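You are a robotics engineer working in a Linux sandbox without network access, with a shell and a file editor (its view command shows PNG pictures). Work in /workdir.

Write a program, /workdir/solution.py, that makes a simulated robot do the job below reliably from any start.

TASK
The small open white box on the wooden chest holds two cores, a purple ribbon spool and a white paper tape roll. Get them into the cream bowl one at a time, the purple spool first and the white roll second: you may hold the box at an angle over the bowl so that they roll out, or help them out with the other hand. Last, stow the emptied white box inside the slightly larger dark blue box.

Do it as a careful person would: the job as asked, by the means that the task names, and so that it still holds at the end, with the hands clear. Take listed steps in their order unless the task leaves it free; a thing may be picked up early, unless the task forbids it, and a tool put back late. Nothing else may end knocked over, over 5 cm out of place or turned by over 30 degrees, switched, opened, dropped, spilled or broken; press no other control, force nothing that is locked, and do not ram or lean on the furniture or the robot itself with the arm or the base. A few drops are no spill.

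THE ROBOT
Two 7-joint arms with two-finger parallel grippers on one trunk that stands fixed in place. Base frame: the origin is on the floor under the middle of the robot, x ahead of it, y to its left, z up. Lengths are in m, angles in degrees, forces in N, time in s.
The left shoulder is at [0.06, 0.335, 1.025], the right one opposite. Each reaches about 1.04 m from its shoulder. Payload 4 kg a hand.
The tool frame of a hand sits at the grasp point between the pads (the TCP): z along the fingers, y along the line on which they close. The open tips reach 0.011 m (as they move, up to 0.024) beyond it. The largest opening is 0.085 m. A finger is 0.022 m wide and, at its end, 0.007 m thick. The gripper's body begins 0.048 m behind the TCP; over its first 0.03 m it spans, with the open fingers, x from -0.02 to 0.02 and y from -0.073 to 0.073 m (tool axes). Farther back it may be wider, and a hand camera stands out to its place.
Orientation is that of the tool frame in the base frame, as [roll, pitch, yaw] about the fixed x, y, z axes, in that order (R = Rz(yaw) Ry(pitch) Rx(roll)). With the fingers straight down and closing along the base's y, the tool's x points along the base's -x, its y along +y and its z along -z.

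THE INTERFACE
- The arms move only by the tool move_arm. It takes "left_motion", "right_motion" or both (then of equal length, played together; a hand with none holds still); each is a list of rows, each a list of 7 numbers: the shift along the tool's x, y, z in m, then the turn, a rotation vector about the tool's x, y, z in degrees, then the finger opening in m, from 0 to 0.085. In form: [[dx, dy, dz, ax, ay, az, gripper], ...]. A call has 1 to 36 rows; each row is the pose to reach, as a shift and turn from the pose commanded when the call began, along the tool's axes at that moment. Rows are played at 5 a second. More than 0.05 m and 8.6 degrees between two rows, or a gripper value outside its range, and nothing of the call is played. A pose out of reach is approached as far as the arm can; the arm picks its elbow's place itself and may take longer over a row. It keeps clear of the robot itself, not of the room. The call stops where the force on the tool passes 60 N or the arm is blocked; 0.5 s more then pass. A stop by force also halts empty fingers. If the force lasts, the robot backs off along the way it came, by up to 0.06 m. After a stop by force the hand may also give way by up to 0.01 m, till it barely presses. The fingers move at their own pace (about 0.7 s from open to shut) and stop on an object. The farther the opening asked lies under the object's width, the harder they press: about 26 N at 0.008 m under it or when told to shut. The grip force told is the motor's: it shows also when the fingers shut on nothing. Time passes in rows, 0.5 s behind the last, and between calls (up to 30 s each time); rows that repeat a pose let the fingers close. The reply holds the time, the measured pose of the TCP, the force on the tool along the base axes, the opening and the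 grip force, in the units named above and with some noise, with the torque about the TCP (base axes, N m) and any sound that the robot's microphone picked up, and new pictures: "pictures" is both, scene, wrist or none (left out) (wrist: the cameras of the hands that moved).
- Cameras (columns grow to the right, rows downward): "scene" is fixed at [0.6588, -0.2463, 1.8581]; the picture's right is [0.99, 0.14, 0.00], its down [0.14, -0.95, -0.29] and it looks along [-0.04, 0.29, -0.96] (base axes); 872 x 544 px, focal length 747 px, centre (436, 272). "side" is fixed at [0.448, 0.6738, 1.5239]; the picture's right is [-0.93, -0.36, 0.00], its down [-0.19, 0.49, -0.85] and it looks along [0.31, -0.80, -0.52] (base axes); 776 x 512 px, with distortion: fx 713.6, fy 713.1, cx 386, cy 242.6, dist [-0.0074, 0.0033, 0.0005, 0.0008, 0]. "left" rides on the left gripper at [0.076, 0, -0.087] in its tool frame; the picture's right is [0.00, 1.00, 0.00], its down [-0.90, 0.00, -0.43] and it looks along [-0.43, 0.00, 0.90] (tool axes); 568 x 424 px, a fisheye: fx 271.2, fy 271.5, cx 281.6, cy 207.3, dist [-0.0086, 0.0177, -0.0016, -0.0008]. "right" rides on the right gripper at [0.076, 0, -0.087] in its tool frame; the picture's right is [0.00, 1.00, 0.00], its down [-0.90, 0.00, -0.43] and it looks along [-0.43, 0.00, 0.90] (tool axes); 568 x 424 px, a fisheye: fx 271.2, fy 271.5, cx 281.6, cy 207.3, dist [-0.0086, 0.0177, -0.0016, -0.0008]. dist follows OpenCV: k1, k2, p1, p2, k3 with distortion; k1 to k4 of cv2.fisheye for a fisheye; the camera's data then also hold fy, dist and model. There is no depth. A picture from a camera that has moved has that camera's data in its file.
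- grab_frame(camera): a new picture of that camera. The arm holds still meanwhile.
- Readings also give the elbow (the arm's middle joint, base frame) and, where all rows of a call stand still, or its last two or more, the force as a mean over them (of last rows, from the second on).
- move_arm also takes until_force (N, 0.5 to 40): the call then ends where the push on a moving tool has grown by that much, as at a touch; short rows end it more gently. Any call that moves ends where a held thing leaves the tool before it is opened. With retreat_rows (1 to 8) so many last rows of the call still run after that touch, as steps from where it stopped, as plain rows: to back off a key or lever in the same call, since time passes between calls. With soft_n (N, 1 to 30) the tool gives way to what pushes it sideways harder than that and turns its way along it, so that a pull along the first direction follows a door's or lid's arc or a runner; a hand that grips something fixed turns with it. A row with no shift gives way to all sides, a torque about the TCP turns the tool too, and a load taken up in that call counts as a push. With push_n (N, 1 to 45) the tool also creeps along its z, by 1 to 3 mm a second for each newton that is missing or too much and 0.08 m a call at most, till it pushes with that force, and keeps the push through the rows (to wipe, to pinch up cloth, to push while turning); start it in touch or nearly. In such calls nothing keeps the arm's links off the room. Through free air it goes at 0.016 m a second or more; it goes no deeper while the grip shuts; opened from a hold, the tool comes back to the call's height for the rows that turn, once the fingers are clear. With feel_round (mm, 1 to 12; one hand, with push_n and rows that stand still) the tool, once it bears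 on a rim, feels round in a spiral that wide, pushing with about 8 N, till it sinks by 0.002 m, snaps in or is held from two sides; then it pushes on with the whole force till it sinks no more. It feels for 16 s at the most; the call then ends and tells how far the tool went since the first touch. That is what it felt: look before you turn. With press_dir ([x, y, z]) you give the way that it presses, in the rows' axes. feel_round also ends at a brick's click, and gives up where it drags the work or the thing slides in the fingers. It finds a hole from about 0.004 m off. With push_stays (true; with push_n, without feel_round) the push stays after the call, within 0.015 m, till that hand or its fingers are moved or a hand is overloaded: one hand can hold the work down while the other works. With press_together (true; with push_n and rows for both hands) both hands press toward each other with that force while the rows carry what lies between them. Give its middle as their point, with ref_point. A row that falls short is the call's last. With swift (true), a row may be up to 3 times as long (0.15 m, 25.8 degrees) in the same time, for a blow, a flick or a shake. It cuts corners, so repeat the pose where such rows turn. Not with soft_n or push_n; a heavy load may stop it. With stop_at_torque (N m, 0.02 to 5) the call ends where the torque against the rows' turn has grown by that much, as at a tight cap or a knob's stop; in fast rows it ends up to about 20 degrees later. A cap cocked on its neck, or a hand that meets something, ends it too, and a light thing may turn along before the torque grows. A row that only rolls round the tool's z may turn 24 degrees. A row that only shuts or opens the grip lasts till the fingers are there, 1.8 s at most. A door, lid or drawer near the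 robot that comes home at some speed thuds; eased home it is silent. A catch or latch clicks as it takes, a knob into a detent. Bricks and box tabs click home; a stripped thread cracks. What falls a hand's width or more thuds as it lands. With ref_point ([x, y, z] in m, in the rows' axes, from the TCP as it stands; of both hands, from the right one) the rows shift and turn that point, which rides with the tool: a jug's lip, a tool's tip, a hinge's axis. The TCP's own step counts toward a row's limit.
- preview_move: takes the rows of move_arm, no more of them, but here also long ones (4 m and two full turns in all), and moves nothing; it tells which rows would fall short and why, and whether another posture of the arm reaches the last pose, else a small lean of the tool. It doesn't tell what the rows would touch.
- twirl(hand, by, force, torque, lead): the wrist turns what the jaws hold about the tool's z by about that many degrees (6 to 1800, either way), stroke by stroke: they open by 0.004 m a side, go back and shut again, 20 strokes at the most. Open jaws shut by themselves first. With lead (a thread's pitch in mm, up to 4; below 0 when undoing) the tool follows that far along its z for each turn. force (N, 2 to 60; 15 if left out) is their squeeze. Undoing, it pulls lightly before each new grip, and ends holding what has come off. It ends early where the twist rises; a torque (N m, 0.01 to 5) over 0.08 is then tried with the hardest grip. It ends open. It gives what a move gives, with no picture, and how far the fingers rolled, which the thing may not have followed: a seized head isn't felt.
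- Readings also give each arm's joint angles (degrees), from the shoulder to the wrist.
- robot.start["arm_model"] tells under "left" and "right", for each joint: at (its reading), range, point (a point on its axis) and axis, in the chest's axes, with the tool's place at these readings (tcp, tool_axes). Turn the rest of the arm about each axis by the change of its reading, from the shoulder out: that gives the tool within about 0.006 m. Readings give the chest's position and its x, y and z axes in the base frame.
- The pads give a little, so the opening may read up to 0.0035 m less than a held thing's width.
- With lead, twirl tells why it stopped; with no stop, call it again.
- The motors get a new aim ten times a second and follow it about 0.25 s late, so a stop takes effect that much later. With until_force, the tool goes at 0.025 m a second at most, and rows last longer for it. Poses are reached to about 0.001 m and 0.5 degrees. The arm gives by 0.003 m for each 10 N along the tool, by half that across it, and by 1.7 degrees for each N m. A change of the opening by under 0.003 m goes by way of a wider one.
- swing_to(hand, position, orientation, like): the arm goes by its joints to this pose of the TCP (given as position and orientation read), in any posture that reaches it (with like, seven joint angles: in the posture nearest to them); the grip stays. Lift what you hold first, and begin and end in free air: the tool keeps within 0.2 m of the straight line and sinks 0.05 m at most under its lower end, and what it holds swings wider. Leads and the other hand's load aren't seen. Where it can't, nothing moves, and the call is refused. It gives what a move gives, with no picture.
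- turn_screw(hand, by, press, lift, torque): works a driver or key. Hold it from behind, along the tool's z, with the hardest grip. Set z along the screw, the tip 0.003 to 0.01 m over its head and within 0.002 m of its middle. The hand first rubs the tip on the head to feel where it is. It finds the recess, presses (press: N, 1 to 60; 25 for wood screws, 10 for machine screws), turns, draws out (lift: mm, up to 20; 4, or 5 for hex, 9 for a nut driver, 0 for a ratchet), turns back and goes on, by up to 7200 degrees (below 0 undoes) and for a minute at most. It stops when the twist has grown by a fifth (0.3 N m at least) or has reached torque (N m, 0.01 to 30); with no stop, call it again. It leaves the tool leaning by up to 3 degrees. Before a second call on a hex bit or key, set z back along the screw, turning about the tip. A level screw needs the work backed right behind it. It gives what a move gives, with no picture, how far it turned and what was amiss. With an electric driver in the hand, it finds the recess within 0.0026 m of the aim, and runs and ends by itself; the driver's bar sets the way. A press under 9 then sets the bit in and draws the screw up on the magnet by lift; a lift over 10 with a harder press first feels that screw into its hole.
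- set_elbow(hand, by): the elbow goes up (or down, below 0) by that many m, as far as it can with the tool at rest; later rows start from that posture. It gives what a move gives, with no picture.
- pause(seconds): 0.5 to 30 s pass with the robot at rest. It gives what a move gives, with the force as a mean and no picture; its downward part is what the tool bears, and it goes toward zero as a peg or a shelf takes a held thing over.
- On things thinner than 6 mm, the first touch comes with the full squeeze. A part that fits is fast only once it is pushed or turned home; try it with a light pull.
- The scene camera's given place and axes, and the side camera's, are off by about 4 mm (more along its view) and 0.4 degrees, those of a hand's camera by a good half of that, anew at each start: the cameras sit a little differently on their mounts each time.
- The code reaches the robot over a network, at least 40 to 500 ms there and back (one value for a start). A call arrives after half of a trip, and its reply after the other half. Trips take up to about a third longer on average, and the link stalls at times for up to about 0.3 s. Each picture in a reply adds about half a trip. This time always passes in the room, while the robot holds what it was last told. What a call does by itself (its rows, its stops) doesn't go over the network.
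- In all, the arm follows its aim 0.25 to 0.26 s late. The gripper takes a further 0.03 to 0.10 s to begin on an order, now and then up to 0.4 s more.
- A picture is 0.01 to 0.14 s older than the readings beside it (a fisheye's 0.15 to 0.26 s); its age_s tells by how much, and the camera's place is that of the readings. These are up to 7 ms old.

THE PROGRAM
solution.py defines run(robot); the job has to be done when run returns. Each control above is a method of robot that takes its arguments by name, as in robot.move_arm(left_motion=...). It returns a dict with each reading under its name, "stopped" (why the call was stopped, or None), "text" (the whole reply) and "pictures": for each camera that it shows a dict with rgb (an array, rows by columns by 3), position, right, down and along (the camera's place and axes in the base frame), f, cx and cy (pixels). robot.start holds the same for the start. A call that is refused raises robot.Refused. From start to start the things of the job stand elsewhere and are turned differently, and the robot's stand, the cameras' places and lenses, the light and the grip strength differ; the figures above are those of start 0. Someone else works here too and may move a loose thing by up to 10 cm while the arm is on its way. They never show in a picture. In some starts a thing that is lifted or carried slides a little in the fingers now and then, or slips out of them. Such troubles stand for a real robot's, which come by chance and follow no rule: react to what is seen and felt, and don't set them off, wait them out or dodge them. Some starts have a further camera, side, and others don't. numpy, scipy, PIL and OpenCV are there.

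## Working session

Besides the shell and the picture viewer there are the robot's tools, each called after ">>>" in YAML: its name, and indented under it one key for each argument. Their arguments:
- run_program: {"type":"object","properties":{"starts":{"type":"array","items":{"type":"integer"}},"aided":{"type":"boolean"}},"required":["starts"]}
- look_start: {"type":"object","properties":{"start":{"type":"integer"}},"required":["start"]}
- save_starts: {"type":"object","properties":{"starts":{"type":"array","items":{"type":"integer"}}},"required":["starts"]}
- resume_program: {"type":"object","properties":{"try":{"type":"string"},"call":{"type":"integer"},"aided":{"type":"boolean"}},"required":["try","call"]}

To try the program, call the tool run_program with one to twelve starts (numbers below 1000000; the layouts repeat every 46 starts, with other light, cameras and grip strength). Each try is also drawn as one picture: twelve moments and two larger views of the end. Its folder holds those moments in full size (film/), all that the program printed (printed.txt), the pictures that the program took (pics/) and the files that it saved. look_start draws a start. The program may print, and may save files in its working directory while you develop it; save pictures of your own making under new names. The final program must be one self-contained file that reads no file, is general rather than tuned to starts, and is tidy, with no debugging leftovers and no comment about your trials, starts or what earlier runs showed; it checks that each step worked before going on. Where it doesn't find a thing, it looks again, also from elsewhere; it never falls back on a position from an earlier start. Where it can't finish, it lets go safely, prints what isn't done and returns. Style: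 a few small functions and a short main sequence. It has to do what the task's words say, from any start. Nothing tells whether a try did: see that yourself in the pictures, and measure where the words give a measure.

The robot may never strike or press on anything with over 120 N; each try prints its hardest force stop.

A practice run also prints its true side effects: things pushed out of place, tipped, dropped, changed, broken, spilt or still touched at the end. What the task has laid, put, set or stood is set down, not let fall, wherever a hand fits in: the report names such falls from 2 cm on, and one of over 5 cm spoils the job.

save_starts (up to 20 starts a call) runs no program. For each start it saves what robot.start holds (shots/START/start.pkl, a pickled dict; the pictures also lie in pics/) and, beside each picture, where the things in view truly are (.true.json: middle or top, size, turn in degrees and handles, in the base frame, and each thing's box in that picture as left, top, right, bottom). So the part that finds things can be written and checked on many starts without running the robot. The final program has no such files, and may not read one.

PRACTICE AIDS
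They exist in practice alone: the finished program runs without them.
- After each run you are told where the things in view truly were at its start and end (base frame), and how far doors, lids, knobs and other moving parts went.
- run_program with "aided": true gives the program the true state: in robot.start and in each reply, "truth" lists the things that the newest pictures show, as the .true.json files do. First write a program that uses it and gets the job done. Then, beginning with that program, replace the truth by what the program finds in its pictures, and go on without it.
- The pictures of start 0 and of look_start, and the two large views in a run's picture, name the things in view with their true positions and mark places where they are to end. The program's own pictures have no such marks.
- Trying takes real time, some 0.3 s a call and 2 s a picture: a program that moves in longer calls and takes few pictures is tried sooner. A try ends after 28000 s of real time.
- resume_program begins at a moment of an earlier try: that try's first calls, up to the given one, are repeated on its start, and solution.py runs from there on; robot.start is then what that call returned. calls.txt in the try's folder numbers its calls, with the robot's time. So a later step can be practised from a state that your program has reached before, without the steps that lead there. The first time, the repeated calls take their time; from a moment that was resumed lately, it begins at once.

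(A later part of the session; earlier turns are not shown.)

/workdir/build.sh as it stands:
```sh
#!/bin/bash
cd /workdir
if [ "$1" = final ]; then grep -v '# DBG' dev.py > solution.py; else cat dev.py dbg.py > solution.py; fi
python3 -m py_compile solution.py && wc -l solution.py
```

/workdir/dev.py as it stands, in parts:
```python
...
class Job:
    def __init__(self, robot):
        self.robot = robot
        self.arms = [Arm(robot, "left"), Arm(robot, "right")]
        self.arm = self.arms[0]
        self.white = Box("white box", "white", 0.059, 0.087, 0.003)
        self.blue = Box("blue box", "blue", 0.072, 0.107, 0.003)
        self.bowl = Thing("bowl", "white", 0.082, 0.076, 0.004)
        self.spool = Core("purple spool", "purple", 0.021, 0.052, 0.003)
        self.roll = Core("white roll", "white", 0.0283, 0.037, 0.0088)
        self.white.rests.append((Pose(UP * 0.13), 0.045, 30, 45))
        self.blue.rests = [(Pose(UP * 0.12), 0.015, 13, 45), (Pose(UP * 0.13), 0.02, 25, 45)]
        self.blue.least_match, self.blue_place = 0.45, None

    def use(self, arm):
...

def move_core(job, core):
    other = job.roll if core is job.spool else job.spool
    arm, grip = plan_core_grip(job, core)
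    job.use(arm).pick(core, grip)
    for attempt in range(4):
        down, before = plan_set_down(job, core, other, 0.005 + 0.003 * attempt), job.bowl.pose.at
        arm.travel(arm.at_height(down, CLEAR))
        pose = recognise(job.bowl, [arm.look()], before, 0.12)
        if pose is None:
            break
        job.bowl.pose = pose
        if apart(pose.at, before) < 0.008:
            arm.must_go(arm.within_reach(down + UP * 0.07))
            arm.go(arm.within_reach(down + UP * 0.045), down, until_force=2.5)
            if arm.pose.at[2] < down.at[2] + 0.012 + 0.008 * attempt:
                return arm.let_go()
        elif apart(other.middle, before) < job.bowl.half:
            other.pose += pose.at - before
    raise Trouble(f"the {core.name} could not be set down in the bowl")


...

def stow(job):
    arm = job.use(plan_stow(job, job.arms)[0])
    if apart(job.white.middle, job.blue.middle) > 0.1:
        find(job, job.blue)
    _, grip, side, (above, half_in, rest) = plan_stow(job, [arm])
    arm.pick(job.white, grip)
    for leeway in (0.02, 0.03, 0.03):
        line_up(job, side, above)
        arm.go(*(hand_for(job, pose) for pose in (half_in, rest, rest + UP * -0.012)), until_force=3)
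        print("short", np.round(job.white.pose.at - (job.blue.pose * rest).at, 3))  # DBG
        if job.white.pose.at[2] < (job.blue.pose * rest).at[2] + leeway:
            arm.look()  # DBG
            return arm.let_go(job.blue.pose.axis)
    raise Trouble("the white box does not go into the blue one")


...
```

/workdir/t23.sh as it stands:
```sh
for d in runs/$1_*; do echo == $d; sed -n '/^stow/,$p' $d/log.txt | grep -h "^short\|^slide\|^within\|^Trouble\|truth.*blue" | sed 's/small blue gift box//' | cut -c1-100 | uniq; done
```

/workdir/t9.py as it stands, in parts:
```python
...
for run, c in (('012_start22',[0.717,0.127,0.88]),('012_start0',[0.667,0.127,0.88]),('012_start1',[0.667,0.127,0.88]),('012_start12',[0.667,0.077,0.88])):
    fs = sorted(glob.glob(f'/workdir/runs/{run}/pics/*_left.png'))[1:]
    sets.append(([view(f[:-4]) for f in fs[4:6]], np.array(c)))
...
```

>>> run_program:
  starts: [132,270,408,454,546,592]
  aided: true

```text
start 132: the program ran to its end; ended at 291 s after 121 calls; force stops 0; side effects: none; picture: runs/036_start132/film.png
truly, at the start (base frame, m): purple ribbon spool middle [0.667, 0.127, 0.88], turned 180.0 degrees; scrap bowl middle [0.64, -0.09, 0.888], turned 180.0 degrees; white tape roll middle [0.618, 0.078, 0.872], turned 180.0 degrees; small white gift box middle [0.64, 0.1, 0.894], turned 180.0 degrees; small blue gift box middle [0.905, 0.041, 0.927], turned 111.0 degrees; red wrapping cloth middle [0.705, -0.352, 0.863], its own corners [[0.544, -0.185, 0.862], [0.54, -0.49, 0.866], [0.846, -0.507, 0.864], [0.852, -0.202, 0.863]], 100% lying open; felted pressing board middle [0.703, -0.35, 0.856], turned -90.0 degrees; heat press power key middle [0.618, 0.3, 0.88], slid to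 -0.0 (shut 0.0, open 0.002)
truly, at the end (base frame, m): purple ribbon spool middle [0.657, -0.109, 0.88], turned 122.0 degrees; scrap bowl middle [0.639, -0.089, 0.888], turned 180.0 degrees; white tape roll middle [0.618, -0.075, 0.872], turned 169.0 degrees; small white gift box middle [0.916, 0.037, 0.915], turned -163.0 degrees; small blue gift box middle [0.923, 0.033, 0.923], turned 109.0 degrees; heat press power key middle [0.618, 0.3, 0.88], slid to -0.0 (shut 0.0, open 0.002); red wrapping cloth middle [0.705, -0.352, 0.863], its own corners [[0.544, -0.185, 0.862], [0.54, -0.49, 0.866], [0.846, -0.507, 0.864], [0.852, -0.202, 0.863]], 100% lying open; felted pressing board middle [0.703, -0.35, 0.856], turned -90.0 degrees
truly, parts that move: heat press power key slides from 0 (shut) to 2 (open) mm: -0 at the start, -0 to -0 on the way, -0 at the end; top paper chest drawer slides from 0 (shut) to 453 (open) mm: 0 at the start, 0 to 0 on the way, 0 at the end; heat press lid turns from 0 (shut) to 55 (open) degrees: 54.9 at the start, 54.9 to 54.9 on the way, 54.9 at the end; second paper chest drawer slides from 0 (shut) to 453 (open) mm: 0 at the start, 0 to 0 on the way, 0 at the end
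#82 Trouble: the white box does not go into the blue one
#121 Done.

start 270: the program ran to its end; ended at 222 s after 91 calls; force stops 0; side effects: none; picture: runs/036_start270/film.png
truly, at the start (base frame, m): purple ribbon spool middle [0.667, 0.127, 0.88], turned 180.0 degrees; scrap bowl middle [0.64, -0.09, 0.888], turned 180.0 degrees; white tape roll middle [0.618, 0.078, 0.872], turned 180.0 degrees; small white gift box middle [0.64, 0.1, 0.894], turned 180.0 degrees; small blue gift box middle [0.905, 0.041, 0.927], turned 111.0 degrees; red wrapping cloth middle [0.705, -0.352, 0.863], its own corners [[0.544, -0.185, 0.862], [0.54, -0.49, 0.866], [0.846, -0.507, 0.864], [0.852, -0.202, 0.863]], 100% lying open; felted pressing board middle [0.703, -0.35, 0.856], turned -90.0 degrees
truly, at the end (base frame, m): purple ribbon spool middle [0.658, -0.105, 0.88], turned -143.0 degrees; scrap bowl middle [0.636, -0.089, 0.888], turned 180.0 degrees; white tape roll middle [0.611, -0.086, 0.872], turned -116.0 degrees; small white gift box middle [0.905, 0.043, 0.915], turned -157.0 degrees; small blue gift box middle [0.916, 0.039, 0.923], turned 113.0 degrees; heat press power key middle [0.618, 0.3, 0.88], slid to -0.0 (shut 0.0, open 0.002); red wrapping cloth middle [0.705, -0.352, 0.863], its own corners [[0.544, -0.185, 0.862], [0.54, -0.49, 0.866], [0.846, -0.507, 0.864], [0.852, -0.202, 0.863]], 100% lying open; felted pressing board middle [0.703, -0.35, 0.856], turned -90.0 degrees
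truly, parts that move: heat press power key slides from 0 (shut) to 2 (open) mm: -0 at the start, -0 to -0 on the way, -0 at the end; top paper chest drawer slides from 0 (shut) to 453 (open) mm: 0 at the start, 0 to 0 on the way, 0 at the end; heat press lid turns from 0 (shut) to 55 (open) degrees: 54.9 at the start, 54.9 to 54.9 on the way, 54.9 at the end; second paper chest drawer slides from 0 (shut) to 453 (open) mm: 0 at the start, 0 to 0 on the way, 0 at the end
#91 Done.

start 408: the program ran to its end; ended at 210 s after 91 calls; force stops 0; side effects: none; picture: runs/036_start408/film.png
truly, at the start (base frame, m): purple ribbon spool middle [0.667, 0.127, 0.88], turned 180.0 degrees; scrap bowl middle [0.64, -0.09, 0.888], turned -180.0 degrees; white tape roll middle [0.618, 0.078, 0.872], turned 180.0 degrees; small white gift box middle [0.64, 0.1, 0.894], turned 180.0 degrees; small blue gift box middle [0.905, 0.041, 0.927], turned 111.0 degrees; heat press power key middle [0.617, 0.3, 0.88], slid to -0.0 (shut 0.0, open 0.002)
truly, at the end (base frame, m): purple ribbon spool middle [0.663, -0.105, 0.88], turned 119.0 degrees; scrap bowl middle [0.638, -0.089, 0.888], turned -180.0 degrees; white tape roll middle [0.621, -0.072, 0.872], turned 163.0 degrees; small white gift box middle [0.905, 0.04, 0.915], turned -158.0 degrees; small blue gift box middle [0.915, 0.037, 0.922], turned 112.0 degrees; heat press power key middle [0.617, 0.3, 0.88], slid to -0.0 (shut 0.0, open 0.002); red wrapping cloth middle [0.705, -0.352, 0.863], its own corners [[0.544, -0.185, 0.862], [0.54, -0.489, 0.866], [0.847, -0.506, 0.864], [0.852, -0.202, 0.863]], 100% lying open; felted pressing board middle [0.703, -0.35, 0.856], turned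 -90.0 degrees
truly, parts that move: heat press power key slides from 0 (shut) to 2 (open) mm: -0 at the start, -0 to -0 on the way, -0 at the end; top paper chest drawer slides from 0 (shut) to 453 (open) mm: 0 at the start, 0 to 0 on the way, 0 at the end; heat press lid turns from 0 (shut) to 55 (open) degrees: 54.9 at the start, 54.9 to 54.9 on the way, 54.9 at the end; second paper chest drawer slides from 0 (shut) to 453 (open) mm: 0 at the start, 0 to 0 on the way, 0 at the end
#91 Done.

start 454: the program ran to its end; ended at 213 s after 91 calls; force stops 0; side effects: none; picture: runs/036_start454/film.png
truly, at the start (base frame, m): purple ribbon spool middle [0.667, 0.127, 0.88], turned 180.0 degrees; scrap bowl middle [0.64, -0.09, 0.888], turned 180.0 degrees; white tape roll middle [0.618, 0.078, 0.872], turned 180.0 degrees; small white gift box middle [0.64, 0.1, 0.894], turned 180.0 degrees; small blue gift box middle [0.905, 0.041, 0.927], turned 111.0 degrees; heat press power key middle [0.618, 0.3, 0.88], slid to -0.0 (shut 0.0, open 0.002)
truly, at the end (base frame, m): purple ribbon spool middle [0.658, -0.104, 0.88], turned -131.0 degrees; scrap bowl middle [0.636, -0.089, 0.888], turned 180.0 degrees; white tape roll middle [0.612, -0.086, 0.872], turned -167.0 degrees; small white gift box middle [0.91, 0.041, 0.922], turned -157.0 degrees; small blue gift box middle [0.916, 0.037, 0.923], turned 114.0 degrees; heat press power key middle [0.618, 0.3, 0.88], slid to -0.0 (shut 0.0, open 0.002); red wrapping cloth middle [0.705, -0.352, 0.863], its own corners [[0.544, -0.185, 0.862], [0.54, -0.49, 0.866], [0.846, -0.507, 0.864], [0.852, -0.202, 0.863]], 100% lying open; felted pressing board middle [0.703, -0.35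, 0.856], turned -90.0 degrees
truly, parts that move: heat press power key slides from 0 (shut) to 2 (open) mm: -0 at the start, -0 to -0 on the way, -0 at the end; top paper chest drawer slides from 0 (shut) to 453 (open) mm: 0 at the start, 0 to 0 on the way, 0 at the end; heat press lid turns from 0 (shut) to 55 (open) degrees: 54.9 at the start, 54.9 to 54.9 on the way, 54.9 at the end; second paper chest drawer slides from 0 (shut) to 453 (open) mm: 0 at the start, 0 to 0 on the way, 0 at the end
#91 Done.

start 546: the program ran to its end; ended at 232 s after 102 calls; force stops 0; side effects: none; picture: runs/036_start546/film.png
truly, at the start (base frame, m): purple ribbon spool middle [0.667, 0.127, 0.88], turned 180.0 degrees; scrap bowl middle [0.64, -0.09, 0.888], turned 180.0 degrees; white tape roll middle [0.618, 0.078, 0.872], turned 180.0 degrees; small white gift box middle [0.64, 0.1, 0.894], turned 180.0 degrees; small blue gift box middle [0.905, 0.041, 0.927], turned 111.0 degrees; heat press power key middle [0.618, 0.3, 0.88], slid to -0.0 (shut 0.0, open 0.002)
truly, at the end (base frame, m): purple ribbon spool middle [0.655, -0.104, 0.88], turned -145.0 degrees; scrap bowl middle [0.635, -0.086, 0.888], turned 180.0 degrees; white tape roll middle [0.615, -0.071, 0.872], turned 152.0 degrees; small white gift box middle [0.91, 0.044, 0.916], turned -156.0 degrees; small blue gift box middle [0.916, 0.039, 0.925], turned 114.0 degrees; heat press power key middle [0.618, 0.3, 0.88], slid to -0.0 (shut 0.0, open 0.002); red wrapping cloth middle [0.705, -0.352, 0.863], its own corners [[0.544, -0.185, 0.862], [0.54, -0.49, 0.866], [0.846, -0.507, 0.864], [0.852, -0.202, 0.863]], 100% lying open; felted pressing board middle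 [0.703, -0.35, 0.856], turned -90.0 degrees
truly, parts that move: heat press power key slides from 0 (shut) to 2 (open) mm: -0 at the start, -0 to -0 on the way, -0 at the end; top paper chest drawer slides from 0 (shut) to 453 (open) mm: 0 at the start, 0 to 0 on the way, 0 at the end; heat press lid turns from 0 (shut) to 55 (open) degrees: 54.9 at the start, 54.9 to 54.9 on the way, 54.9 at the end; second paper chest drawer slides from 0 (shut) to 453 (open) mm: 0 at the start, 0 to 0 on the way, 0 at the end
#102 Done.

start 592: the program ran to its end; ended at 202 s after 91 calls; force stops 0; side effects: none; picture: runs/036_start592/film.png
truly, at the start (base frame, m): purple ribbon spool middle [0.667, 0.127, 0.88], turned 180.0 degrees; scrap bowl middle [0.64, -0.09, 0.888], turned 180.0 degrees; white tape roll middle [0.618, 0.078, 0.872], turned 180.0 degrees; small white gift box middle [0.64, 0.1, 0.894], turned 180.0 degrees; small blue gift box middle [0.905, 0.041, 0.927], turned 111.0 degrees; heat press power key middle [0.618, 0.3, 0.88], slid to -0.0 (shut 0.0, open 0.002)
truly, at the end (base frame, m): purple ribbon spool middle [0.66, -0.106, 0.88], turned -150.0 degrees; scrap bowl middle [0.638, -0.09, 0.888], turned 180.0 degrees; white tape roll middle [0.613, -0.086, 0.872], turned -115.0 degrees; small white gift box middle [0.907, 0.043, 0.917], turned -156.0 degrees; small blue gift box middle [0.915, 0.039, 0.925], turned 115.0 degrees; heat press power key middle [0.618, 0.3, 0.88], slid to -0.0 (shut 0.0, open 0.002); red wrapping cloth middle [0.705, -0.352, 0.863], its own corners [[0.544, -0.185, 0.862], [0.54, -0.49, 0.866], [0.846, -0.507, 0.864], [0.852, -0.202, 0.863]], 100% lying open; felted pressing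 board middle [0.703, -0.35, 0.856], turned -90.0 degrees
truly, parts that move: heat press power key slides from 0 (shut) to 2 (open) mm: -0 at the start, -0 to -0 on the way, -0 at the end; top paper chest drawer slides from 0 (shut) to 453 (open) mm: 0 at the start, 0 to 0 on the way, 0 at the end; heat press lid turns from 0 (shut) to 55 (open) degrees: 54.9 at the start, 54.9 to 54.9 on the way, 54.9 at the end; second paper chest drawer slides from 0 (shut) to 453 (open) mm: 0 at the start, 0 to 0 on the way, 0 at the end
#91 Done.
```

```bash
cd /workdir && bash t23.sh 036 | cut -c1-110
```

```text
== runs/036_start132
    truth#68  [0.911, 0.034, 0.921] 111.0 15
short [-0.011  0.031  0.068]
    truth#69  [0.909, 0.039, 0.926] 113.0 22
    truth#75  [0.909, 0.034, 0.922] 111.0 17
short [-0.017  0.039  0.081]
    truth#76  [0.909, 0.037, 0.926] 114.0 22
short [-0.014  0.03   0.063]
Trouble: the white box does not go into the blue one
    truth#83  [0.917, 0.032, 0.928] 109.0 23
    truth#105  [0.924, 0.029, 0.919] 108.0 14
short [-0.003  0.007  0.018]
    truth#107  [0.923, 0.033, 0.923] 109.0 18
within [-0.005  0.008 -0.014] 0.9
within [-0.006  0.007 -0.011] 1.9
== runs/036_start270
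    truth#68  [0.911, 0.031, 0.919] 110.0 12
short [-0.007  0.022  0.053]
    truth#69  [0.912, 0.038, 0.925] 114.0 20
    truth#75  [0.918, 0.035, 0.92] 113.0 15
short [-0.006  0.009  0.022]
    truth#77  [0.916, 0.039, 0.923] 113.0 19
within [-0.009  0.01  -0.01 ] 2.3
within [-0.007  0.005 -0.001] 4.5
== runs/036_start408
    truth#68  [0.911, 0.033, 0.92] 110.0 14
short [-0.01   0.027  0.056]
    truth#69  [0.91, 0.038, 0.925] 113.0 21
    truth#75  [0.916, 0.033, 0.92] 112.0 15
short [-0.006  0.01   0.026]
within [-0.006  0.01  -0.001] 0.6
within [-0.008  0.008 -0.013] 0.6
== runs/036_start454
    truth#68  [0.911, 0.031, 0.919] 110.0 13
short [-0.009  0.024  0.056]
    truth#69  [0.913, 0.039, 0.925] 114.0 20
    truth#75  [0.916, 0.035, 0.921] 114.0 16
short [-0.007  0.009  0.02 ]
within [0.    0.001 0.005] 4.5
within [ 0.     0.002 -0.012] 4.6
== runs/036_start546
    truth#79  [0.911, 0.031, 0.919] 110.0 12
short [-0.01   0.025  0.058]
    truth#80  [0.912, 0.038, 0.925] 114.0 20
    truth#86  [0.917, 0.036, 0.922] 114.0 17
short [-0.004  0.008  0.014]
within [-0.004  0.009 -0.011] 2.4
within [-0.003  0.005 -0.   ] 6.7
== runs/036_start592
    truth#68  [0.912, 0.031, 0.92] 111.0 13
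short [-0.009  0.022  0.055]
    truth#69  [0.912, 0.038, 0.926] 115.0 21
short [-0.006  0.006  0.015]
within [-0.006  0.008 -0.014] 2.0
within [-0.005  0.009 -0.014] 1.7
```

```bash
cd /workdir && for r in runs/0{1,2,3}*; do grep -H "Trouble" $r/printed.txt 2>/dev/null; done | sed 's/runs\///; s/\/printed.txt:/ /; s/#[0-9]* //' | grep -v "^03[0-5]_\|029_start132" | awk '{k=$1; $1=""; a[$0]=a[$0]" "k} END{for(x in a) print x, "=>", a[x]}' | cut -c1-330; ls runs | wc -l; cat drop.py | head -40
```

```text
 Trouble: the boxes are out of reach =>  019_start47
 Trouble: the left arm did not get to its goal: out of reach =>  019_start47 019_start47 019_start47 019_start53 019_start53
 Trouble: the white roll could not be set down in the bowl =>  026_start112
 Trouble: the white box is no longer where it was =>  019_start47
 Trouble: the white box slipped out of the fingers =>  015_start24 019_start46 019_start47 019_start50 019_start51 019_start52 019_start53 019_start54 019_start56 019_start58 019_start59 020_start92 020_start95 020_start95
 Trouble: the right arm did not get to its goal: out of reach =>  019_start48 019_start48 019_start59 019_start59 019_start59 019_start59 019_start59 019_start59 026_start105
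 Trouble: the fingers met something on their way to the purple spool =>  012_start22 013_start14 013_start14 013_start8 013_start8 019_start48 019_start48 019_start48 019_start49 019_start49 019_start49
 Trouble: the fingers met something on their way to the white box =>  020_start95 020_start95 020_start95
 Trouble: the white box was not found =>  019_start53 019_start53 019_start53
 Trouble: the purple spool could not be set down in the bowl =>  019_start49
 Trouble: the left arm did not get to its goal: stopped in row 19 (left hand): the arm was blocked (hand on something outside); the commanded pose is now the measured one =>  019_start47
 Trouble: the white roll slipped out of the fingers =>  019_start46 019_start50
 Trouble: the white box does not go into the blue one =>  015_start16 029_start178 036_start132
 Trouble: the fingers met something on their way to the white roll =>  020_start97 020_start97
 Trouble: the purple spool slipped out of the fingers =>  019_start47 019_start48 019_start49 019_start49 019_start51 019_start52 019_start52 019_start53 019_start54 019_start56 019_start58 019_start59
162

_plan = {}
_arm = [None]
_dbg_start0, _dbg_move0 = dbg_start, dbg_move
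def dbg_move(arm, options):
    _arm[0] = arm; _dbg_move0(arm, options)
def dbg_start(robot):
    _dbg_start0(robot)
    rng = np.random.default_rng(int(abs(robot.start["left_position"][0]) * 1e4) + int(robot.start["pictures"]["scene"]["rgb"][100:110, 100:110].sum()))
    for name in DROPS[rng.integers(len(DROPS))]:
        _plan[name] = [int(rng.integers(2)), rng.uniform(0.3, 0.95) if 1 else 0]
    f = robot.move_arm
    def g(**k):
        arm = _arm[0]
        if arm and arm.load and arm.load.name in _plan:
            p = _plan[arm.load.name]; p[0] -= 1
            if p[0] < 0:
                del _plan[arm.load.name]
                rows = k[arm.hand + "_motion"]; i = int((p[1] if arm.aim.at[2] < 0.97 else (p[1] - 0.3) * 1.2) * len(rows))
                rows += [list(rows[-1]) for _ in range(4)]
                for r in rows[i:i + 3]: r[6] = arm.width + 0.005
                print("Test drop of", arm.load.name, "row", i, "of", len(rows) - 4, "lift" if arm.aim.at[2] < 0.97 else "travel")
        return f(**k)
    robot.move_arm = g
```

```bash
cd /workdir && python3 - <<'E'
s=open('dev.py').read()
def rep(a,b):
    global s
    assert s.count(a)==1,a
    s=s.replace(a,b)
rep('''        self.blue.least_match, self.blue_place = 0.45, None
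''','''        self.blue.least_match = 0.45
        self.blue_place = None
''')
rep('''def stow(job):
''','''def stow(job):
    """Lowers the white box gently into the blue one. If a touch stops it early, it is lifted and lined up anew."""
''')
rep('''def move_core(job, core):
''','''def move_core(job, core):
    """Lifts the core out and sets it down in the bowl, after a look at whether the bowl is still there."""
''')
open('dev.py','w').write(s)
E
./build.sh final && awk 'length>120' solution.py | wc -l; grep -n "dbg\|DBG\|print(\|open(" solution.py; python3 -m pyflakes solution.py 2>/dev/null; diff final_028.py solution.py; cp solution.py final_037.py
```

```text
810 solution.py
0
778:            print("Trouble:", trouble)
810:    print("Not done: " + "; ".join(step[0] for step in steps) if steps else "Done.")
179c179
<     """One picture, prepared for matching: edge directions at three blurs, and colour maps."""
---
>     """One picture, prepared for matching: edge directions at three blurs, colour maps, and its usable part."""
188c188,189
<         self.free = np.ones(log.shape[:2], np.float32)
---
>         self.free = np.zeros(log.shape[:2], np.float32)
>         cv2.circle(self.free, (int(camera["cx"]), int(camera["cy"])), int(camera["f"]), 1, -1)
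226a228
>     """How well each pixel fits each colour. The blue box also shows its white lining, mostly in deep shade."""
231,232c233,235
<     return {"white": np.clip((0.2 - np.hypot(red, blue)) / 0.08, 0, 1) * (1 - dark),
<             "blue": np.maximum(dark, np.clip((blue - 0.15) / 0.1, 0, 1)),
---
>     white = np.clip((0.2 - np.hypot(red, blue)) / 0.08, 0, 1) * (1 - dark)
>     return {"white": white,
>             "blue": np.maximum(dark + 0.35 * white, np.clip((blue - 0.15) / 0.1, 0, 1)),
489c492,493
<         self.blue.rests = [(Pose(UP * 0.12), 0.015, 13, 45)]
---
>         self.blue.rests = [(Pose(UP * 0.12), 0.015, 13, 45), (Pose(UP * 0.13), 0.02, 25, 45)]
>         self.blue.least_match = 0.45
607a612
>     """Lifts the core out and sets it down in the bowl, after a look at whether the bowl is still there."""
636c641
<     blue = recognise(job.blue, views, job.white.middle, 0.05)
---
>     blue = recognise(job.blue, views, job.white.middle, 0.05, SEEN)
699a705,722
> def hand_for(job, pose):
>     """The hand's pose that holds the white box at this pose in the blue box's frame."""
>     box = job.blue.pose * pose
>     return job.arm.within_reach(box * job.arm.grip, box(UP * -job.white.height))
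> 
> 
> def line_up(job, side, above):
>     """Looks past the held box at the blue one, then holds it over that one's mouth."""
>     arm, height = job.arm, hand_for(job, above).at[2] + 0.02
>     arm.must_go(arm.at_height(arm.aim, height))
>     arm.must_go(arm.at_height(job.blue.pose * (above + [-0.05, -side * 0.07, 0]) * arm.grip, height))
>     confirm(job.blue, arm.measure_load())
>     job.blue_place = job.blue_place or job.blue.pose
>     arm.must_go(hand_for(job, above))
>     arm.measure_load()
>     arm.must_go(hand_for(job, above))
> 
> 
700a724
>     """Lowers the white box gently into the blue one. If a touch stops it early, it is lifted and lined up anew."""
705,709d728
< 
<     def hand_at(pose):
<         box = job.blue.pose * pose
<         return arm.within_reach(box * arm.grip, box(UP * -job.white.height))
< 
711,722c730,733
<     height = hand_at(above).at[2] + 0.02
<     for _ in range(3):
<         beside = job.blue.pose * Pose([-0.05, -side * 0.07, 0]) * above * arm.grip
<         arm.must_go(arm.at_height(arm.aim, height))
<         arm.must_go(arm.at_height(beside, height))
<         confirm(job.blue, arm.measure_load())
<         job.blue_place = job.blue_place or job.blue.pose
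<         arm.must_go(hand_at(above))
<         arm.measure_load()
<         arm.must_go(hand_at(above))
<         arm.go(hand_at(half_in), hand_at(rest), hand_at(rest + UP * -0.012), until_force=3)
<         if job.white.pose.at[2] < (job.blue.pose * rest).at[2] + 0.02:
---
>     for leeway in (0.02, 0.03, 0.03):
>         line_up(job, side, above)
>         arm.go(*(hand_for(job, pose) for pose in (half_in, rest, rest + UP * -0.012)), until_force=3)
>         if job.white.pose.at[2] < (job.blue.pose * rest).at[2] + leeway:
```

>>> run_program:
  starts: [920,921,922,923,924,925,926,927,928,929,930,931]

```text
start 920: the program ran to its end; ended at 178 s after 80 calls; force stops 0; side effects: none; picture: runs/037_start920/film.png
truly, at the start (base frame, m): purple ribbon spool middle [0.667, 0.127, 0.88], turned 180.0 degrees; scrap bowl middle [0.599, -0.077, 0.888], turned -5.0 degrees; white tape roll middle [0.618, 0.078, 0.872], turned 180.0 degrees; small white gift box middle [0.64, 0.1, 0.894], turned 180.0 degrees; small blue gift box middle [0.839, -0.076, 0.911], turned 49.0 degrees; heat press power key middle [0.618, 0.3, 0.88], slid to -0.0 (shut 0.0, open 0.002)
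truly, at the end (base frame, m): purple ribbon spool middle [0.615, -0.093, 0.88], turned -126.0 degrees; scrap bowl middle [0.593, -0.076, 0.888], turned -5.0 degrees; white tape roll middle [0.568, -0.071, 0.872], turned -163.0 degrees; small white gift box middle [0.838, -0.08, 0.915], turned -131.0 degrees; small blue gift box middle [0.838, -0.077, 0.913], turned 47.0 degrees; heat press power key middle [0.618, 0.3, 0.88], slid to -0.0 (shut 0.0, open 0.002); red wrapping cloth middle [0.704, -0.353, 0.863], its own corners [[0.544, -0.186, 0.862], [0.54, -0.49, 0.866], [0.846, -0.507, 0.864], [0.851, -0.202, 0.863]], 100% lying open; felted pressing board middle [0.703, -0.35, 0.856], turned -90.0 degrees
truly, parts that move: heat press power key slides from 0 (shut) to 2 (open) mm: -0 at the start, -0 to -0 on the way, -0 at the end; top paper chest drawer slides from 0 (shut) to 453 (open) mm: 0 at the start, 0 to 0 on the way, 0 at the end; heat press lid turns from 0 (shut) to 55 (open) degrees: 54.9 at the start, 54.9 to 54.9 on the way, 54.9 at the end; second paper chest drawer slides from 0 (shut) to 453 (open) mm: 0 at the start, 0 to 0 on the way, 0 at the end; iron heat dial turns from 0 (shut) to 270 (open) degrees: 0 at the start, 0 to 0 on the way, 0 at the end
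Done.

start 921: the program ran to its end; ended at 181 s after 79 calls; force stops 0; side effects: none; picture: runs/037_start921/film.png
truly, at the start (base frame, m): purple ribbon spool middle [0.667, 0.127, 0.88], turned 180.0 degrees; scrap bowl middle [0.64, -0.09, 0.888], turned 180.0 degrees; white tape roll middle [0.618, 0.078, 0.872], turned 180.0 degrees; small white gift box middle [0.64, 0.1, 0.894], turned 180.0 degrees; small blue gift box middle [0.848, 0.041, 0.907], turned 156.0 degrees; heat press power key middle [0.618, 0.3, 0.88], slid to -0.0 (shut 0.0, open 0.002)
truly, at the end (base frame, m): purple ribbon spool middle [0.65, -0.097, 0.88], turned -124.0 degrees; scrap bowl middle [0.63, -0.082, 0.888], turned 179.0 degrees; white tape roll middle [0.61, -0.066, 0.872], turned 150.0 degrees; small white gift box middle [0.851, 0.051, 0.905], turned 157.0 degrees; small blue gift box middle [0.853, 0.042, 0.903], turned 157.0 degrees; heat press power key middle [0.618, 0.3, 0.88], slid to -0.0 (shut 0.0, open 0.002); red wrapping cloth middle [0.705, -0.352, 0.863], its own corners [[0.544, -0.185, 0.862], [0.54, -0.49, 0.866], [0.846, -0.507, 0.864], [0.852, -0.202, 0.863]], 100% lying open; felted pressing board middle [0.703, -0.35, 0.856], turned -90.0 degrees
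truly, parts that move: heat press power key slides from 0 (shut) to 2 (open) mm: -0 at the start, -0 to -0 on the way, -0 at the end; top paper chest drawer slides from 0 (shut) to 453 (open) mm: 0 at the start, 0 to 0 on the way, 0 at the end; heat press lid turns from 0 (shut) to 55 (open) degrees: 54.9 at the start, 54.9 to 54.9 on the way, 54.9 at the end; second paper chest drawer slides from 0 (shut) to 453 (open) mm: 0 at the start, 0 to 0 on the way, 0 at the end
Done.

start 922: the program ran to its end; ended at 188 s after 80 calls; force stops 0; side effects: none; picture: runs/037_start922/film.png
truly, at the start (base frame, m): purple ribbon spool middle [0.667, 0.077, 0.88], turned 180.0 degrees; scrap bowl middle [0.653, -0.143, 0.888], turned -1.0 degrees; white tape roll middle [0.618, 0.028, 0.872], turned 180.0 degrees; small white gift box middle [0.64, 0.05, 0.894], turned 180.0 degrees; small blue gift box middle [0.951, -0.012, 0.907], turned 118.0 degrees; heat press power key middle [0.618, 0.25, 0.88], slid to -0.0 (shut 0.0, open 0.002)
truly, at the end (base frame, m): purple ribbon spool middle [0.664, -0.161, 0.88], turned -140.0 degrees; scrap bowl middle [0.645, -0.142, 0.888], turned -2.0 degrees; white tape roll middle [0.621, -0.135, 0.872], turned -125.0 degrees; small white gift box middle [0.917, -0.01, 0.922], turned -142.0 degrees; small blue gift box middle [0.926, -0.013, 0.908], turned 128.0 degrees; heat press power key middle [0.618, 0.25, 0.88], slid to -0.0 (shut 0.0, open 0.002); red wrapping cloth middle [0.705, -0.402, 0.863], its own corners [[0.544, -0.235, 0.862], [0.54, -0.54, 0.866], [0.846, -0.557, 0.864], [0.852, -0.252, 0.863]], 100% lying open; felted pressing board middle [0.703, -0.4, 0.856], turned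 -90.0 degrees
truly, parts that move: heat press power key slides from 0 (shut) to 2 (open) mm: -0 at the start, -0 to -0 on the way, -0 at the end; top paper chest drawer slides from 0 (shut) to 453 (open) mm: 0 at the start, 0 to 0 on the way, 0 at the end; heat press lid turns from 0 (shut) to 55 (open) degrees: 54.9 at the start, 54.9 to 54.9 on the way, 54.9 at the end; second paper chest drawer slides from 0 (shut) to 453 (open) mm: 0 at the start, 0 to 0 on the way, 0 at the end
Done.

start 923: the program ran to its end; ended at 184 s after 80 calls; force stops 0; side effects: none; picture: runs/037_start923/film.png
truly, at the start (base frame, m): purple ribbon spool middle [0.717, 0.127, 0.88], turned 180.0 degrees; scrap bowl middle [0.692, -0.079, 0.888], turned -81.0 degrees; white tape roll middle [0.668, 0.078, 0.872], turned 180.0 degrees; small white gift box middle [0.69, 0.1, 0.894], turned 180.0 degrees; small blue gift box middle [0.903, -0.06, 0.916], turned -138.0 degrees; heat press power key middle [0.668, 0.3, 0.88], slid to -0.0 (shut 0.0, open 0.002)
truly, at the end (base frame, m): purple ribbon spool middle [0.711, -0.096, 0.88], turned 117.0 degrees; scrap bowl middle [0.69, -0.079, 0.888], turned -81.0 degrees; white tape roll middle [0.668, -0.066, 0.872], turned 125.0 degrees; small white gift box middle [0.895, -0.062, 0.915], turned -137.0 degrees; small blue gift box middle [0.9, -0.057, 0.915], turned -140.0 degrees; heat press power key middle [0.668, 0.3, 0.88], slid to -0.0 (shut 0.0, open 0.002)
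truly, parts that move: heat press power key slides from 0 (shut) to 2 (open) mm: -0 at the start, -0 to -0 on the way, -0 at the end; top paper chest drawer slides from 0 (shut) to 453 (open) mm: 0 at the start, 0 to 0 on the way, 0 at the end; heat press lid turns from 0 (shut) to 55 (open) degrees: 54.9 at the start, 54.9 to 54.9 on the way, 54.9 at the end; second paper chest drawer slides from 0 (shut) to 453 (open) mm: 0 at the start, 0 to 0 on the way, 0 at the end; iron heat dial turns from 0 (shut) to 270 (open) degrees: 0 at the start, 0 to 0 on the way, 0 at the end
Done.

start 924: the program ran to its end; ended at 185 s after 79 calls; force stops 0; side effects: none; picture: runs/037_start924/film.png
truly, at the start (base frame, m): purple ribbon spool middle [0.667, 0.077, 0.88], turned 180.0 degrees; scrap bowl middle [0.694, -0.123, 0.888], turned -3.0 degrees; white tape roll middle [0.618, 0.028, 0.872], turned 180.0 degrees; small white gift box middle [0.64, 0.05, 0.894], turned 180.0 degrees; small blue gift box middle [0.922, -0.037, 0.908], turned -130.0 degrees; heat press power key middle [0.618, 0.25, 0.88], slid to -0.0 (shut 0.0, open 0.002)
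truly, at the end (base frame, m): purple ribbon spool middle [0.707, -0.137, 0.88], turned 100.0 degrees; scrap bowl middle [0.689, -0.119, 0.888], turned -4.0 degrees; white tape roll middle [0.668, -0.104, 0.872], turned 160.0 degrees; small white gift box middle [0.921, -0.033, 0.91], turned 140.0 degrees; small blue gift box middle [0.919, -0.037, 0.907], turned -128.0 degrees; heat press power key middle [0.618, 0.25, 0.88], slid to -0.0 (shut 0.0, open 0.002); red wrapping cloth middle [0.705, -0.402, 0.863], its own corners [[0.544, -0.235, 0.862], [0.54, -0.54, 0.866], [0.846, -0.557, 0.864], [0.852, -0.252, 0.863]], 100% lying open; felted pressing board middle [0.703, -0.4, 0.856], turned -90.0 degrees
truly, parts that move: heat press power key slides from 0 (shut) to 2 (open) mm: -0 at the start, -0 to -0 on the way, -0 at the end; top paper chest drawer slides from 0 (shut) to 453 (open) mm: 0 at the start, 0 to 0 on the way, 0 at the end; heat press lid turns from 0 (shut) to 55 (open) degrees: 54.9 at the start, 54.9 to 54.9 on the way, 54.9 at the end; second paper chest drawer slides from 0 (shut) to 453 (open) mm: 0 at the start, 0 to 0 on the way, 0 at the end
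Done.

start 925: the program ran to its end; ended at 181 s after 80 calls; force stops 0; side effects: none; picture: runs/037_start925/film.png
truly, at the start (base frame, m): purple ribbon spool middle [0.667, 0.127, 0.88], turned 180.0 degrees; scrap bowl middle [0.64, -0.09, 0.888], turned 180.0 degrees; white tape roll middle [0.618, 0.078, 0.872], turned 180.0 degrees; small white gift box middle [0.64, 0.1, 0.894], turned 180.0 degrees; small blue gift box middle [0.847, -0.063, 0.907], turned 66.0 degrees; heat press power key middle [0.618, 0.3, 0.88], slid to -0.0 (shut 0.0, open 0.002)
truly, at the end (base frame, m): purple ribbon spool middle [0.656, -0.106, 0.88], turned -136.0 degrees; scrap bowl middle [0.635, -0.089, 0.888], turned 179.0 degrees; white tape roll middle [0.61, -0.086, 0.872], turned -171.0 degrees; small white gift box middle [0.841, -0.063, 0.902], turned 156.0 degrees; small blue gift box middle [0.84, -0.068, 0.903], turned 67.0 degrees; heat press power key middle [0.618, 0.3, 0.88], slid to -0.0 (shut 0.0, open 0.002); red wrapping cloth middle [0.705, -0.352, 0.863], its own corners [[0.544, -0.185, 0.862], [0.54, -0.49, 0.866], [0.846, -0.507, 0.864], [0.852, -0.202, 0.863]], 100% lying open; felted pressing board middle [0.703, -0.35, 0.856], turned -90.0 degrees
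truly, parts that move: heat press power key slides from 0 (shut) to 2 (open) mm: -0 at the start, -0 to -0 on the way, -0 at the end; top paper chest drawer slides from 0 (shut) to 453 (open) mm: 0 at the start, 0 to 0 on the way, 0 at the end; heat press lid turns from 0 (shut) to 55 (open) degrees: 54.9 at the start, 54.9 to 54.9 on the way, 54.9 at the end; second paper chest drawer slides from 0 (shut) to 453 (open) mm: 0 at the start, 0 to 0 on the way, 0 at the end; iron heat dial turns from 0 (shut) to 270 (open) degrees: 0 at the start, 0 to 0 on the way, 0 at the end
Done.

start 926: the program ran to its end; ended at 177 s after 79 calls; force stops 0; side effects: none; picture: runs/037_start926/film.png
truly, at the start (base frame, m): purple ribbon spool middle [0.667, 0.127, 0.88], turned 180.0 degrees; scrap bowl middle [0.604, -0.094, 0.888], turned 178.0 degrees; white tape roll middle [0.618, 0.078, 0.872], turned 180.0 degrees; small white gift box middle [0.64, 0.1, 0.894], turned 180.0 degrees; small blue gift box middle [0.878, 0.041, 0.906], turned 35.0 degrees
truly, at the end (base frame, m): purple ribbon spool middle [0.622, -0.111, 0.88], turned 106.0 degrees; scrap bowl middle [0.602, -0.092, 0.888], turned 178.0 degrees; white tape roll middle [0.583, -0.076, 0.872], turned 116.0 degrees; small white gift box middle [0.874, 0.046, 0.904], turned 128.0 degrees; small blue gift box middle [0.875, 0.042, 0.906], turned 37.0 degrees; heat press power key middle [0.617, 0.3, 0.88], slid to -0.0 (shut 0.0, open 0.002); red wrapping cloth middle [0.705, -0.352, 0.863], its own corners [[0.544, -0.185, 0.862], [0.54, -0.489, 0.866], [0.847, -0.506, 0.864], [0.852, -0.202, 0.863]], 100% lying open; felted pressing board middle [0.703, -0.35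, 0.856], turned -90.0 degrees
truly, parts that move: heat press power key slides from 0 (shut) to 2 (open) mm: -0 at the start, -0 to -0 on the way, -0 at the end; top paper chest drawer slides from 0 (shut) to 453 (open) mm: 0 at the start, 0 to 0 on the way, 0 at the end; heat press lid turns from 0 (shut) to 55 (open) degrees: 54.9 at the start, 54.9 to 54.9 on the way, 54.9 at the end; second paper chest drawer slides from 0 (shut) to 453 (open) mm: 0 at the start, 0 to 0 on the way, 0 at the end
Done.

start 927: the program ran to its end; ended at 178 s after 79 calls; force stops 0; side effects: none; picture: runs/037_start927/film.png
truly, at the start (base frame, m): purple ribbon spool middle [0.717, 0.177, 0.88], turned 180.0 degrees; scrap bowl middle [0.725, -0.014, 0.888], turned -172.0 degrees; white tape roll middle [0.668, 0.128, 0.872], turned 180.0 degrees; small white gift box middle [0.69, 0.15, 0.894], turned 180.0 degrees; small blue gift box middle [0.955, 0.008, 0.906], turned 4.0 degrees; heat press power key middle [0.668, 0.35, 0.88], slid to -0.0 (shut 0.0, open 0.002)
truly, at the end (base frame, m): purple ribbon spool middle [0.739, -0.031, 0.88], turned -131.0 degrees; scrap bowl middle [0.717, -0.015, 0.888], turned -173.0 degrees; white tape roll middle [0.691, -0.016, 0.872], turned -156.0 degrees; small white gift box middle [0.963, 0.006, 0.907], turned -174.0 degrees; small blue gift box middle [0.956, 0.008, 0.905], turned 9.0 degrees; heat press power key middle [0.668, 0.35, 0.88], slid to -0.0 (shut 0.0, open 0.002)
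truly, parts that move: heat press power key slides from 0 (shut) to 2 (open) mm: -0 at the start, -0 to -0 on the way, -0 at the end; top paper chest drawer slides from 0 (shut) to 453 (open) mm: 0 at the start, 0 to 0 on the way, 0 at the end; heat press lid turns from 0 (shut) to 55 (open) degrees: 54.9 at the start, 54.9 to 54.9 on the way, 54.9 at the end; second paper chest drawer slides from 0 (shut) to 453 (open) mm: 0 at the start, 0 to 0 on the way, 0 at the end
Done.

start 928: the program ran to its end; ended at 182 s after 80 calls; force stops 0; side effects: none; picture: runs/037_start928/film.png
truly, at the start (base frame, m): purple ribbon spool middle [0.667, 0.077, 0.88], turned 180.0 degrees; scrap bowl middle [0.632, -0.13, 0.888], turned -85.0 degrees; white tape roll middle [0.618, 0.028, 0.872], turned 180.0 degrees; small white gift box middle [0.64, 0.05, 0.894], turned 180.0 degrees; small blue gift box middle [0.86, -0.076, 0.909], turned -52.0 degrees; heat press power key middle [0.618, 0.25, 0.88], slid to -0.0 (shut 0.0, open 0.002)
truly, at the end (base frame, m): purple ribbon spool middle [0.649, -0.147, 0.88], turned -143.0 degrees; scrap bowl middle [0.629, -0.129, 0.888], turned -85.0 degrees; white tape roll middle [0.603, -0.125, 0.872], turned -116.0 degrees; small white gift box middle [0.851, -0.078, 0.903], turned -142.0 degrees; small blue gift box middle [0.851, -0.076, 0.904], turned -53.0 degrees; heat press power key middle [0.618, 0.25, 0.88], slid to -0.0 (shut 0.0, open 0.002); red wrapping cloth middle [0.705, -0.402, 0.863], its own corners [[0.544, -0.235, 0.862], [0.54, -0.54, 0.866], [0.846, -0.557, 0.864], [0.852, -0.252, 0.863]], 100% lying open; felted pressing board middle [0.703, -0.4, 0.856], turned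 -90.0 degrees
truly, parts that move: heat press power key slides from 0 (shut) to 2 (open) mm: -0 at the start, -0 to -0 on the way, -0 at the end; top paper chest drawer slides from 0 (shut) to 453 (open) mm: 0 at the start, 0 to 0 on the way, 0 at the end; heat press lid turns from 0 (shut) to 55 (open) degrees: 54.9 at the start, 54.9 to 54.9 on the way, 54.9 at the end; second paper chest drawer slides from 0 (shut) to 453 (open) mm: 0 at the start, 0 to 0 on the way, 0 at the end; iron heat dial turns from 0 (shut) to 270 (open) degrees: 0 at the start, 0 to 0 on the way, 0 at the end
Done.

start 929: the program ran to its end; ended at 211 s after 80 calls; force stops 0; side effects: none; picture: runs/037_start929/film.png
truly, at the start (base frame, m): purple ribbon spool middle [0.667, 0.127, 0.88], turned 180.0 degrees; scrap bowl middle [0.64, -0.09, 0.888], turned 180.0 degrees; white tape roll middle [0.618, 0.078, 0.872], turned 180.0 degrees; small white gift box middle [0.64, 0.1, 0.894], turned 180.0 degrees; small blue gift box middle [0.891, -0.074, 0.91], turned 106.0 degrees
truly, at the end (base frame, m): purple ribbon spool middle [0.652, -0.105, 0.88], turned -125.0 degrees; scrap bowl middle [0.634, -0.086, 0.888], turned 179.0 degrees; white tape roll middle [0.613, -0.073, 0.872], turned 120.0 degrees; small white gift box middle [0.876, -0.076, 0.917], turned -157.0 degrees; small blue gift box middle [0.885, -0.082, 0.916], turned 113.0 degrees; heat press power key middle [0.618, 0.3, 0.88], slid to -0.0 (shut 0.0, open 0.002); red wrapping cloth middle [0.705, -0.352, 0.863], its own corners [[0.544, -0.185, 0.862], [0.54, -0.49, 0.866], [0.846, -0.507, 0.864], [0.852, -0.202, 0.863]], 100% lying open; felted pressing board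 middle [0.703, -0.35, 0.856], turned -90.0 degrees
truly, parts that move: heat press power key slides from 0 (shut) to 2 (open) mm: -0 at the start, -0 to -0 on the way, -0 at the end; top paper chest drawer slides from 0 (shut) to 453 (open) mm: 0 at the start, 0 to 0 on the way, 0 at the end; heat press lid turns from 0 (shut) to 55 (open) degrees: 54.9 at the start, 54.9 to 54.9 on the way, 54.9 at the end; second paper chest drawer slides from 0 (shut) to 453 (open) mm: 0 at the start, 0 to 0 on the way, 0 at the end; iron heat dial turns from 0 (shut) to 270 (open) degrees: 0 at the start, 0 to 0 on the way, 0 at the end
Done.

start 930: the program ran to its end; ended at 196 s after 79 calls; force stops 0; side effects: none; picture: runs/037_start930/film.png
truly, at the start (base frame, m): purple ribbon spool middle [0.667, 0.127, 0.88], turned 180.0 degrees; scrap bowl middle [0.651, -0.071, 0.888], turned 87.0 degrees; white tape roll middle [0.618, 0.078, 0.872], turned 180.0 degrees; small white gift box middle [0.64, 0.1, 0.894], turned 180.0 degrees; small blue gift box middle [0.922, 0.064, 0.906], turned -27.0 degrees; heat press power key middle [0.618, 0.3, 0.88], slid to -0.0 (shut 0.0, open 0.002); red wrapping cloth middle [0.705, -0.352, 0.863], its own corners [[0.544, -0.185, 0.862], [0.54, -0.49, 0.866], [0.846, -0.507, 0.864], [0.852, -0.202, 0.863]], 100% lying open; felted pressing board middle [0.703, -0.35, 0.856], turned -90.0 degrees
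truly, at the end (base frame, m): purple ribbon spool middle [0.669, -0.087, 0.88], turned -125.0 degrees; scrap bowl middle [0.647, -0.071, 0.888], turned 87.0 degrees; white tape roll middle [0.622, -0.068, 0.872], turned 156.0 degrees; small white gift box middle [0.92, 0.055, 0.914], turned 153.0 degrees; small blue gift box middle [0.918, 0.062, 0.905], turned -26.0 degrees; heat press power key middle [0.618, 0.3, 0.88], slid to -0.0 (shut 0.0, open 0.002); red wrapping cloth middle [0.705, -0.352, 0.863], its own corners [[0.544, -0.185, 0.862], [0.54, -0.49, 0.866], [0.846, -0.507, 0.864], [0.852, -0.202, 0.863]], 100% lying open; felted pressing board middle [0.703, -0.35, 0.856], turned -90.0 degrees
truly, parts that move: heat press power key slides from 0 (shut) to 2 (open) mm: -0 at the start, -0 to -0 on the way, -0 at the end; top paper chest drawer slides from 0 (shut) to 453 (open) mm: 0 at the start, 0 to 0 on the way, 0 at the end; heat press lid turns from 0 (shut) to 55 (open) degrees: 54.9 at the start, 54.9 to 54.9 on the way, 54.9 at the end; second paper chest drawer slides from 0 (shut) to 453 (open) mm: 0 at the start, 0 to 0 on the way, 0 at the end
Done.

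start 931: the program ran to its end; ended at 177 s after 79 calls; force stops 0; side effects: none; picture: runs/037_start931/film.png
truly, at the start (base frame, m): purple ribbon spool middle [0.667, 0.177, 0.88], turned 180.0 degrees; scrap bowl middle [0.623, -0.035, 0.888], turned 5.0 degrees; white tape roll middle [0.618, 0.128, 0.872], turned 180.0 degrees; small white gift box middle [0.64, 0.15, 0.894], turned 180.0 degrees; small blue gift box middle [0.949, 0.018, 0.908], turned 144.0 degrees
truly, at the end (base frame, m): purple ribbon spool middle [0.639, -0.045, 0.88], turned 134.0 degrees; scrap bowl middle [0.616, -0.031, 0.888], turned 5.0 degrees; white tape roll middle [0.596, -0.017, 0.872], turned 120.0 degrees; small white gift box middle [0.944, 0.02, 0.909], turned 143.0 degrees; small blue gift box middle [0.946, 0.017, 0.907], turned 145.0 degrees; heat press power key middle [0.618, 0.35, 0.88], slid to -0.0 (shut 0.0, open 0.002); red wrapping cloth middle [0.705, -0.302, 0.863], its own corners [[0.544, -0.135, 0.862], [0.54, -0.44, 0.866], [0.846, -0.457, 0.864], [0.852, -0.152, 0.863]], 100% lying open; felted pressing board middle [0.703, -0.3, 0.856], turned -90.0 degrees
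truly, parts that move: heat press power key slides from 0 (shut) to 2 (open) mm: -0 at the start, -0 to -0 on the way, -0 at the end; top paper chest drawer slides from 0 (shut) to 453 (open) mm: 0 at the start, 0 to 0 on the way, 0 at the end; heat press lid turns from 0 (shut) to 55 (open) degrees: 54.9 at the start, 54.9 to 54.9 on the way, 54.9 at the end; second paper chest drawer slides from 0 (shut) to 453 (open) mm: 0 at the start, 0 to 0 on the way, 0 at the end; iron heat dial turns from 0 (shut) to 270 (open) degrees: 0 at the start, 0 to 0 on the way, 0 at the end
Done.
```

```bash
cd /workdir && ls runs/037_start922/film runs/037_start922/pics | tr '\n' ' '; cat > ends.py <<'E'
import sys,glob,cv2,numpy as np
out=[]
for d in sorted(glob.glob(f'runs/{sys.argv[1]}_*'),key=lambda d:int(d.split('start')[-1])):
    f=sorted(glob.glob(d+'/pics/*_left.png')+glob.glob(d+'/pics/*_right.png'),key=lambda p:p.split('/')[-1])[-1]
    a=cv2.imread(f)[0:330,110:460]
    s=sorted(glob.glob(d+'/film/*'))[-1]; b=cv2.imread(s); h,w=b.shape[:2]
    b=cv2.resize(b,(int(w*330/h),330)); b=b[:,(b.shape[1]-300)//2:][:,:300]
    im=np.hstack([a,b]); cv2.putText(im,d.split('start')[-1],(5,22),0,0.8,(0,255,255),2); out.append(im)
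while len(out)%3: out.append(out[0]*0)
cv2.imwrite('m.png',np.vstack([np.hstack(out[i:i+3]) for i in range(0,len(out),3)]))
E
python3 ends.py 037
```

```text
runs/037_start922/film: 00_0s.png 01_17s.png 02_31s.png 03_47s.png 04_60s.png 05_70s.png 06_95s.png 07_107s.png 08_122s.png 09_142s.png 10_171s.png 11_188s.png  runs/037_start922/pics: 000_left.json 000_left.png 000_right.json 000_right.png 000_scene.json 000_scene.png 000_side.json 000_side.png 005_scene.json 005_scene.png 008_left.json 008_left.png 010_left.json 010_left.png 012_left.json 012_left.png 015_left.json 015_left.png 017_left.json 017_left.png 020_left.json 020_left.png 023_left.json 023_left.png 030_left.json 030_left.png 038_left.json 038_left.png 040_left.json 040_left.png 043_left.json 043_left.png 045_left.json 045_left.png 048_left.json 048_left.png 055_left.json 055_left.png 062_left.json 062_left.png 065_left.json 065_left.png 068_left.json 068_left.png 070_left.json 070_left.png 074_right.json 074_right.png 076_right.json 076_right.png 079_right.json 079_right.png 085_right.json 085_right.png 087_right.json 087_right.png 095_right.json 095_right.png 097_right.json 097_right.png 099_right.json 099_right.png 101_right.json 101_right.png 
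```

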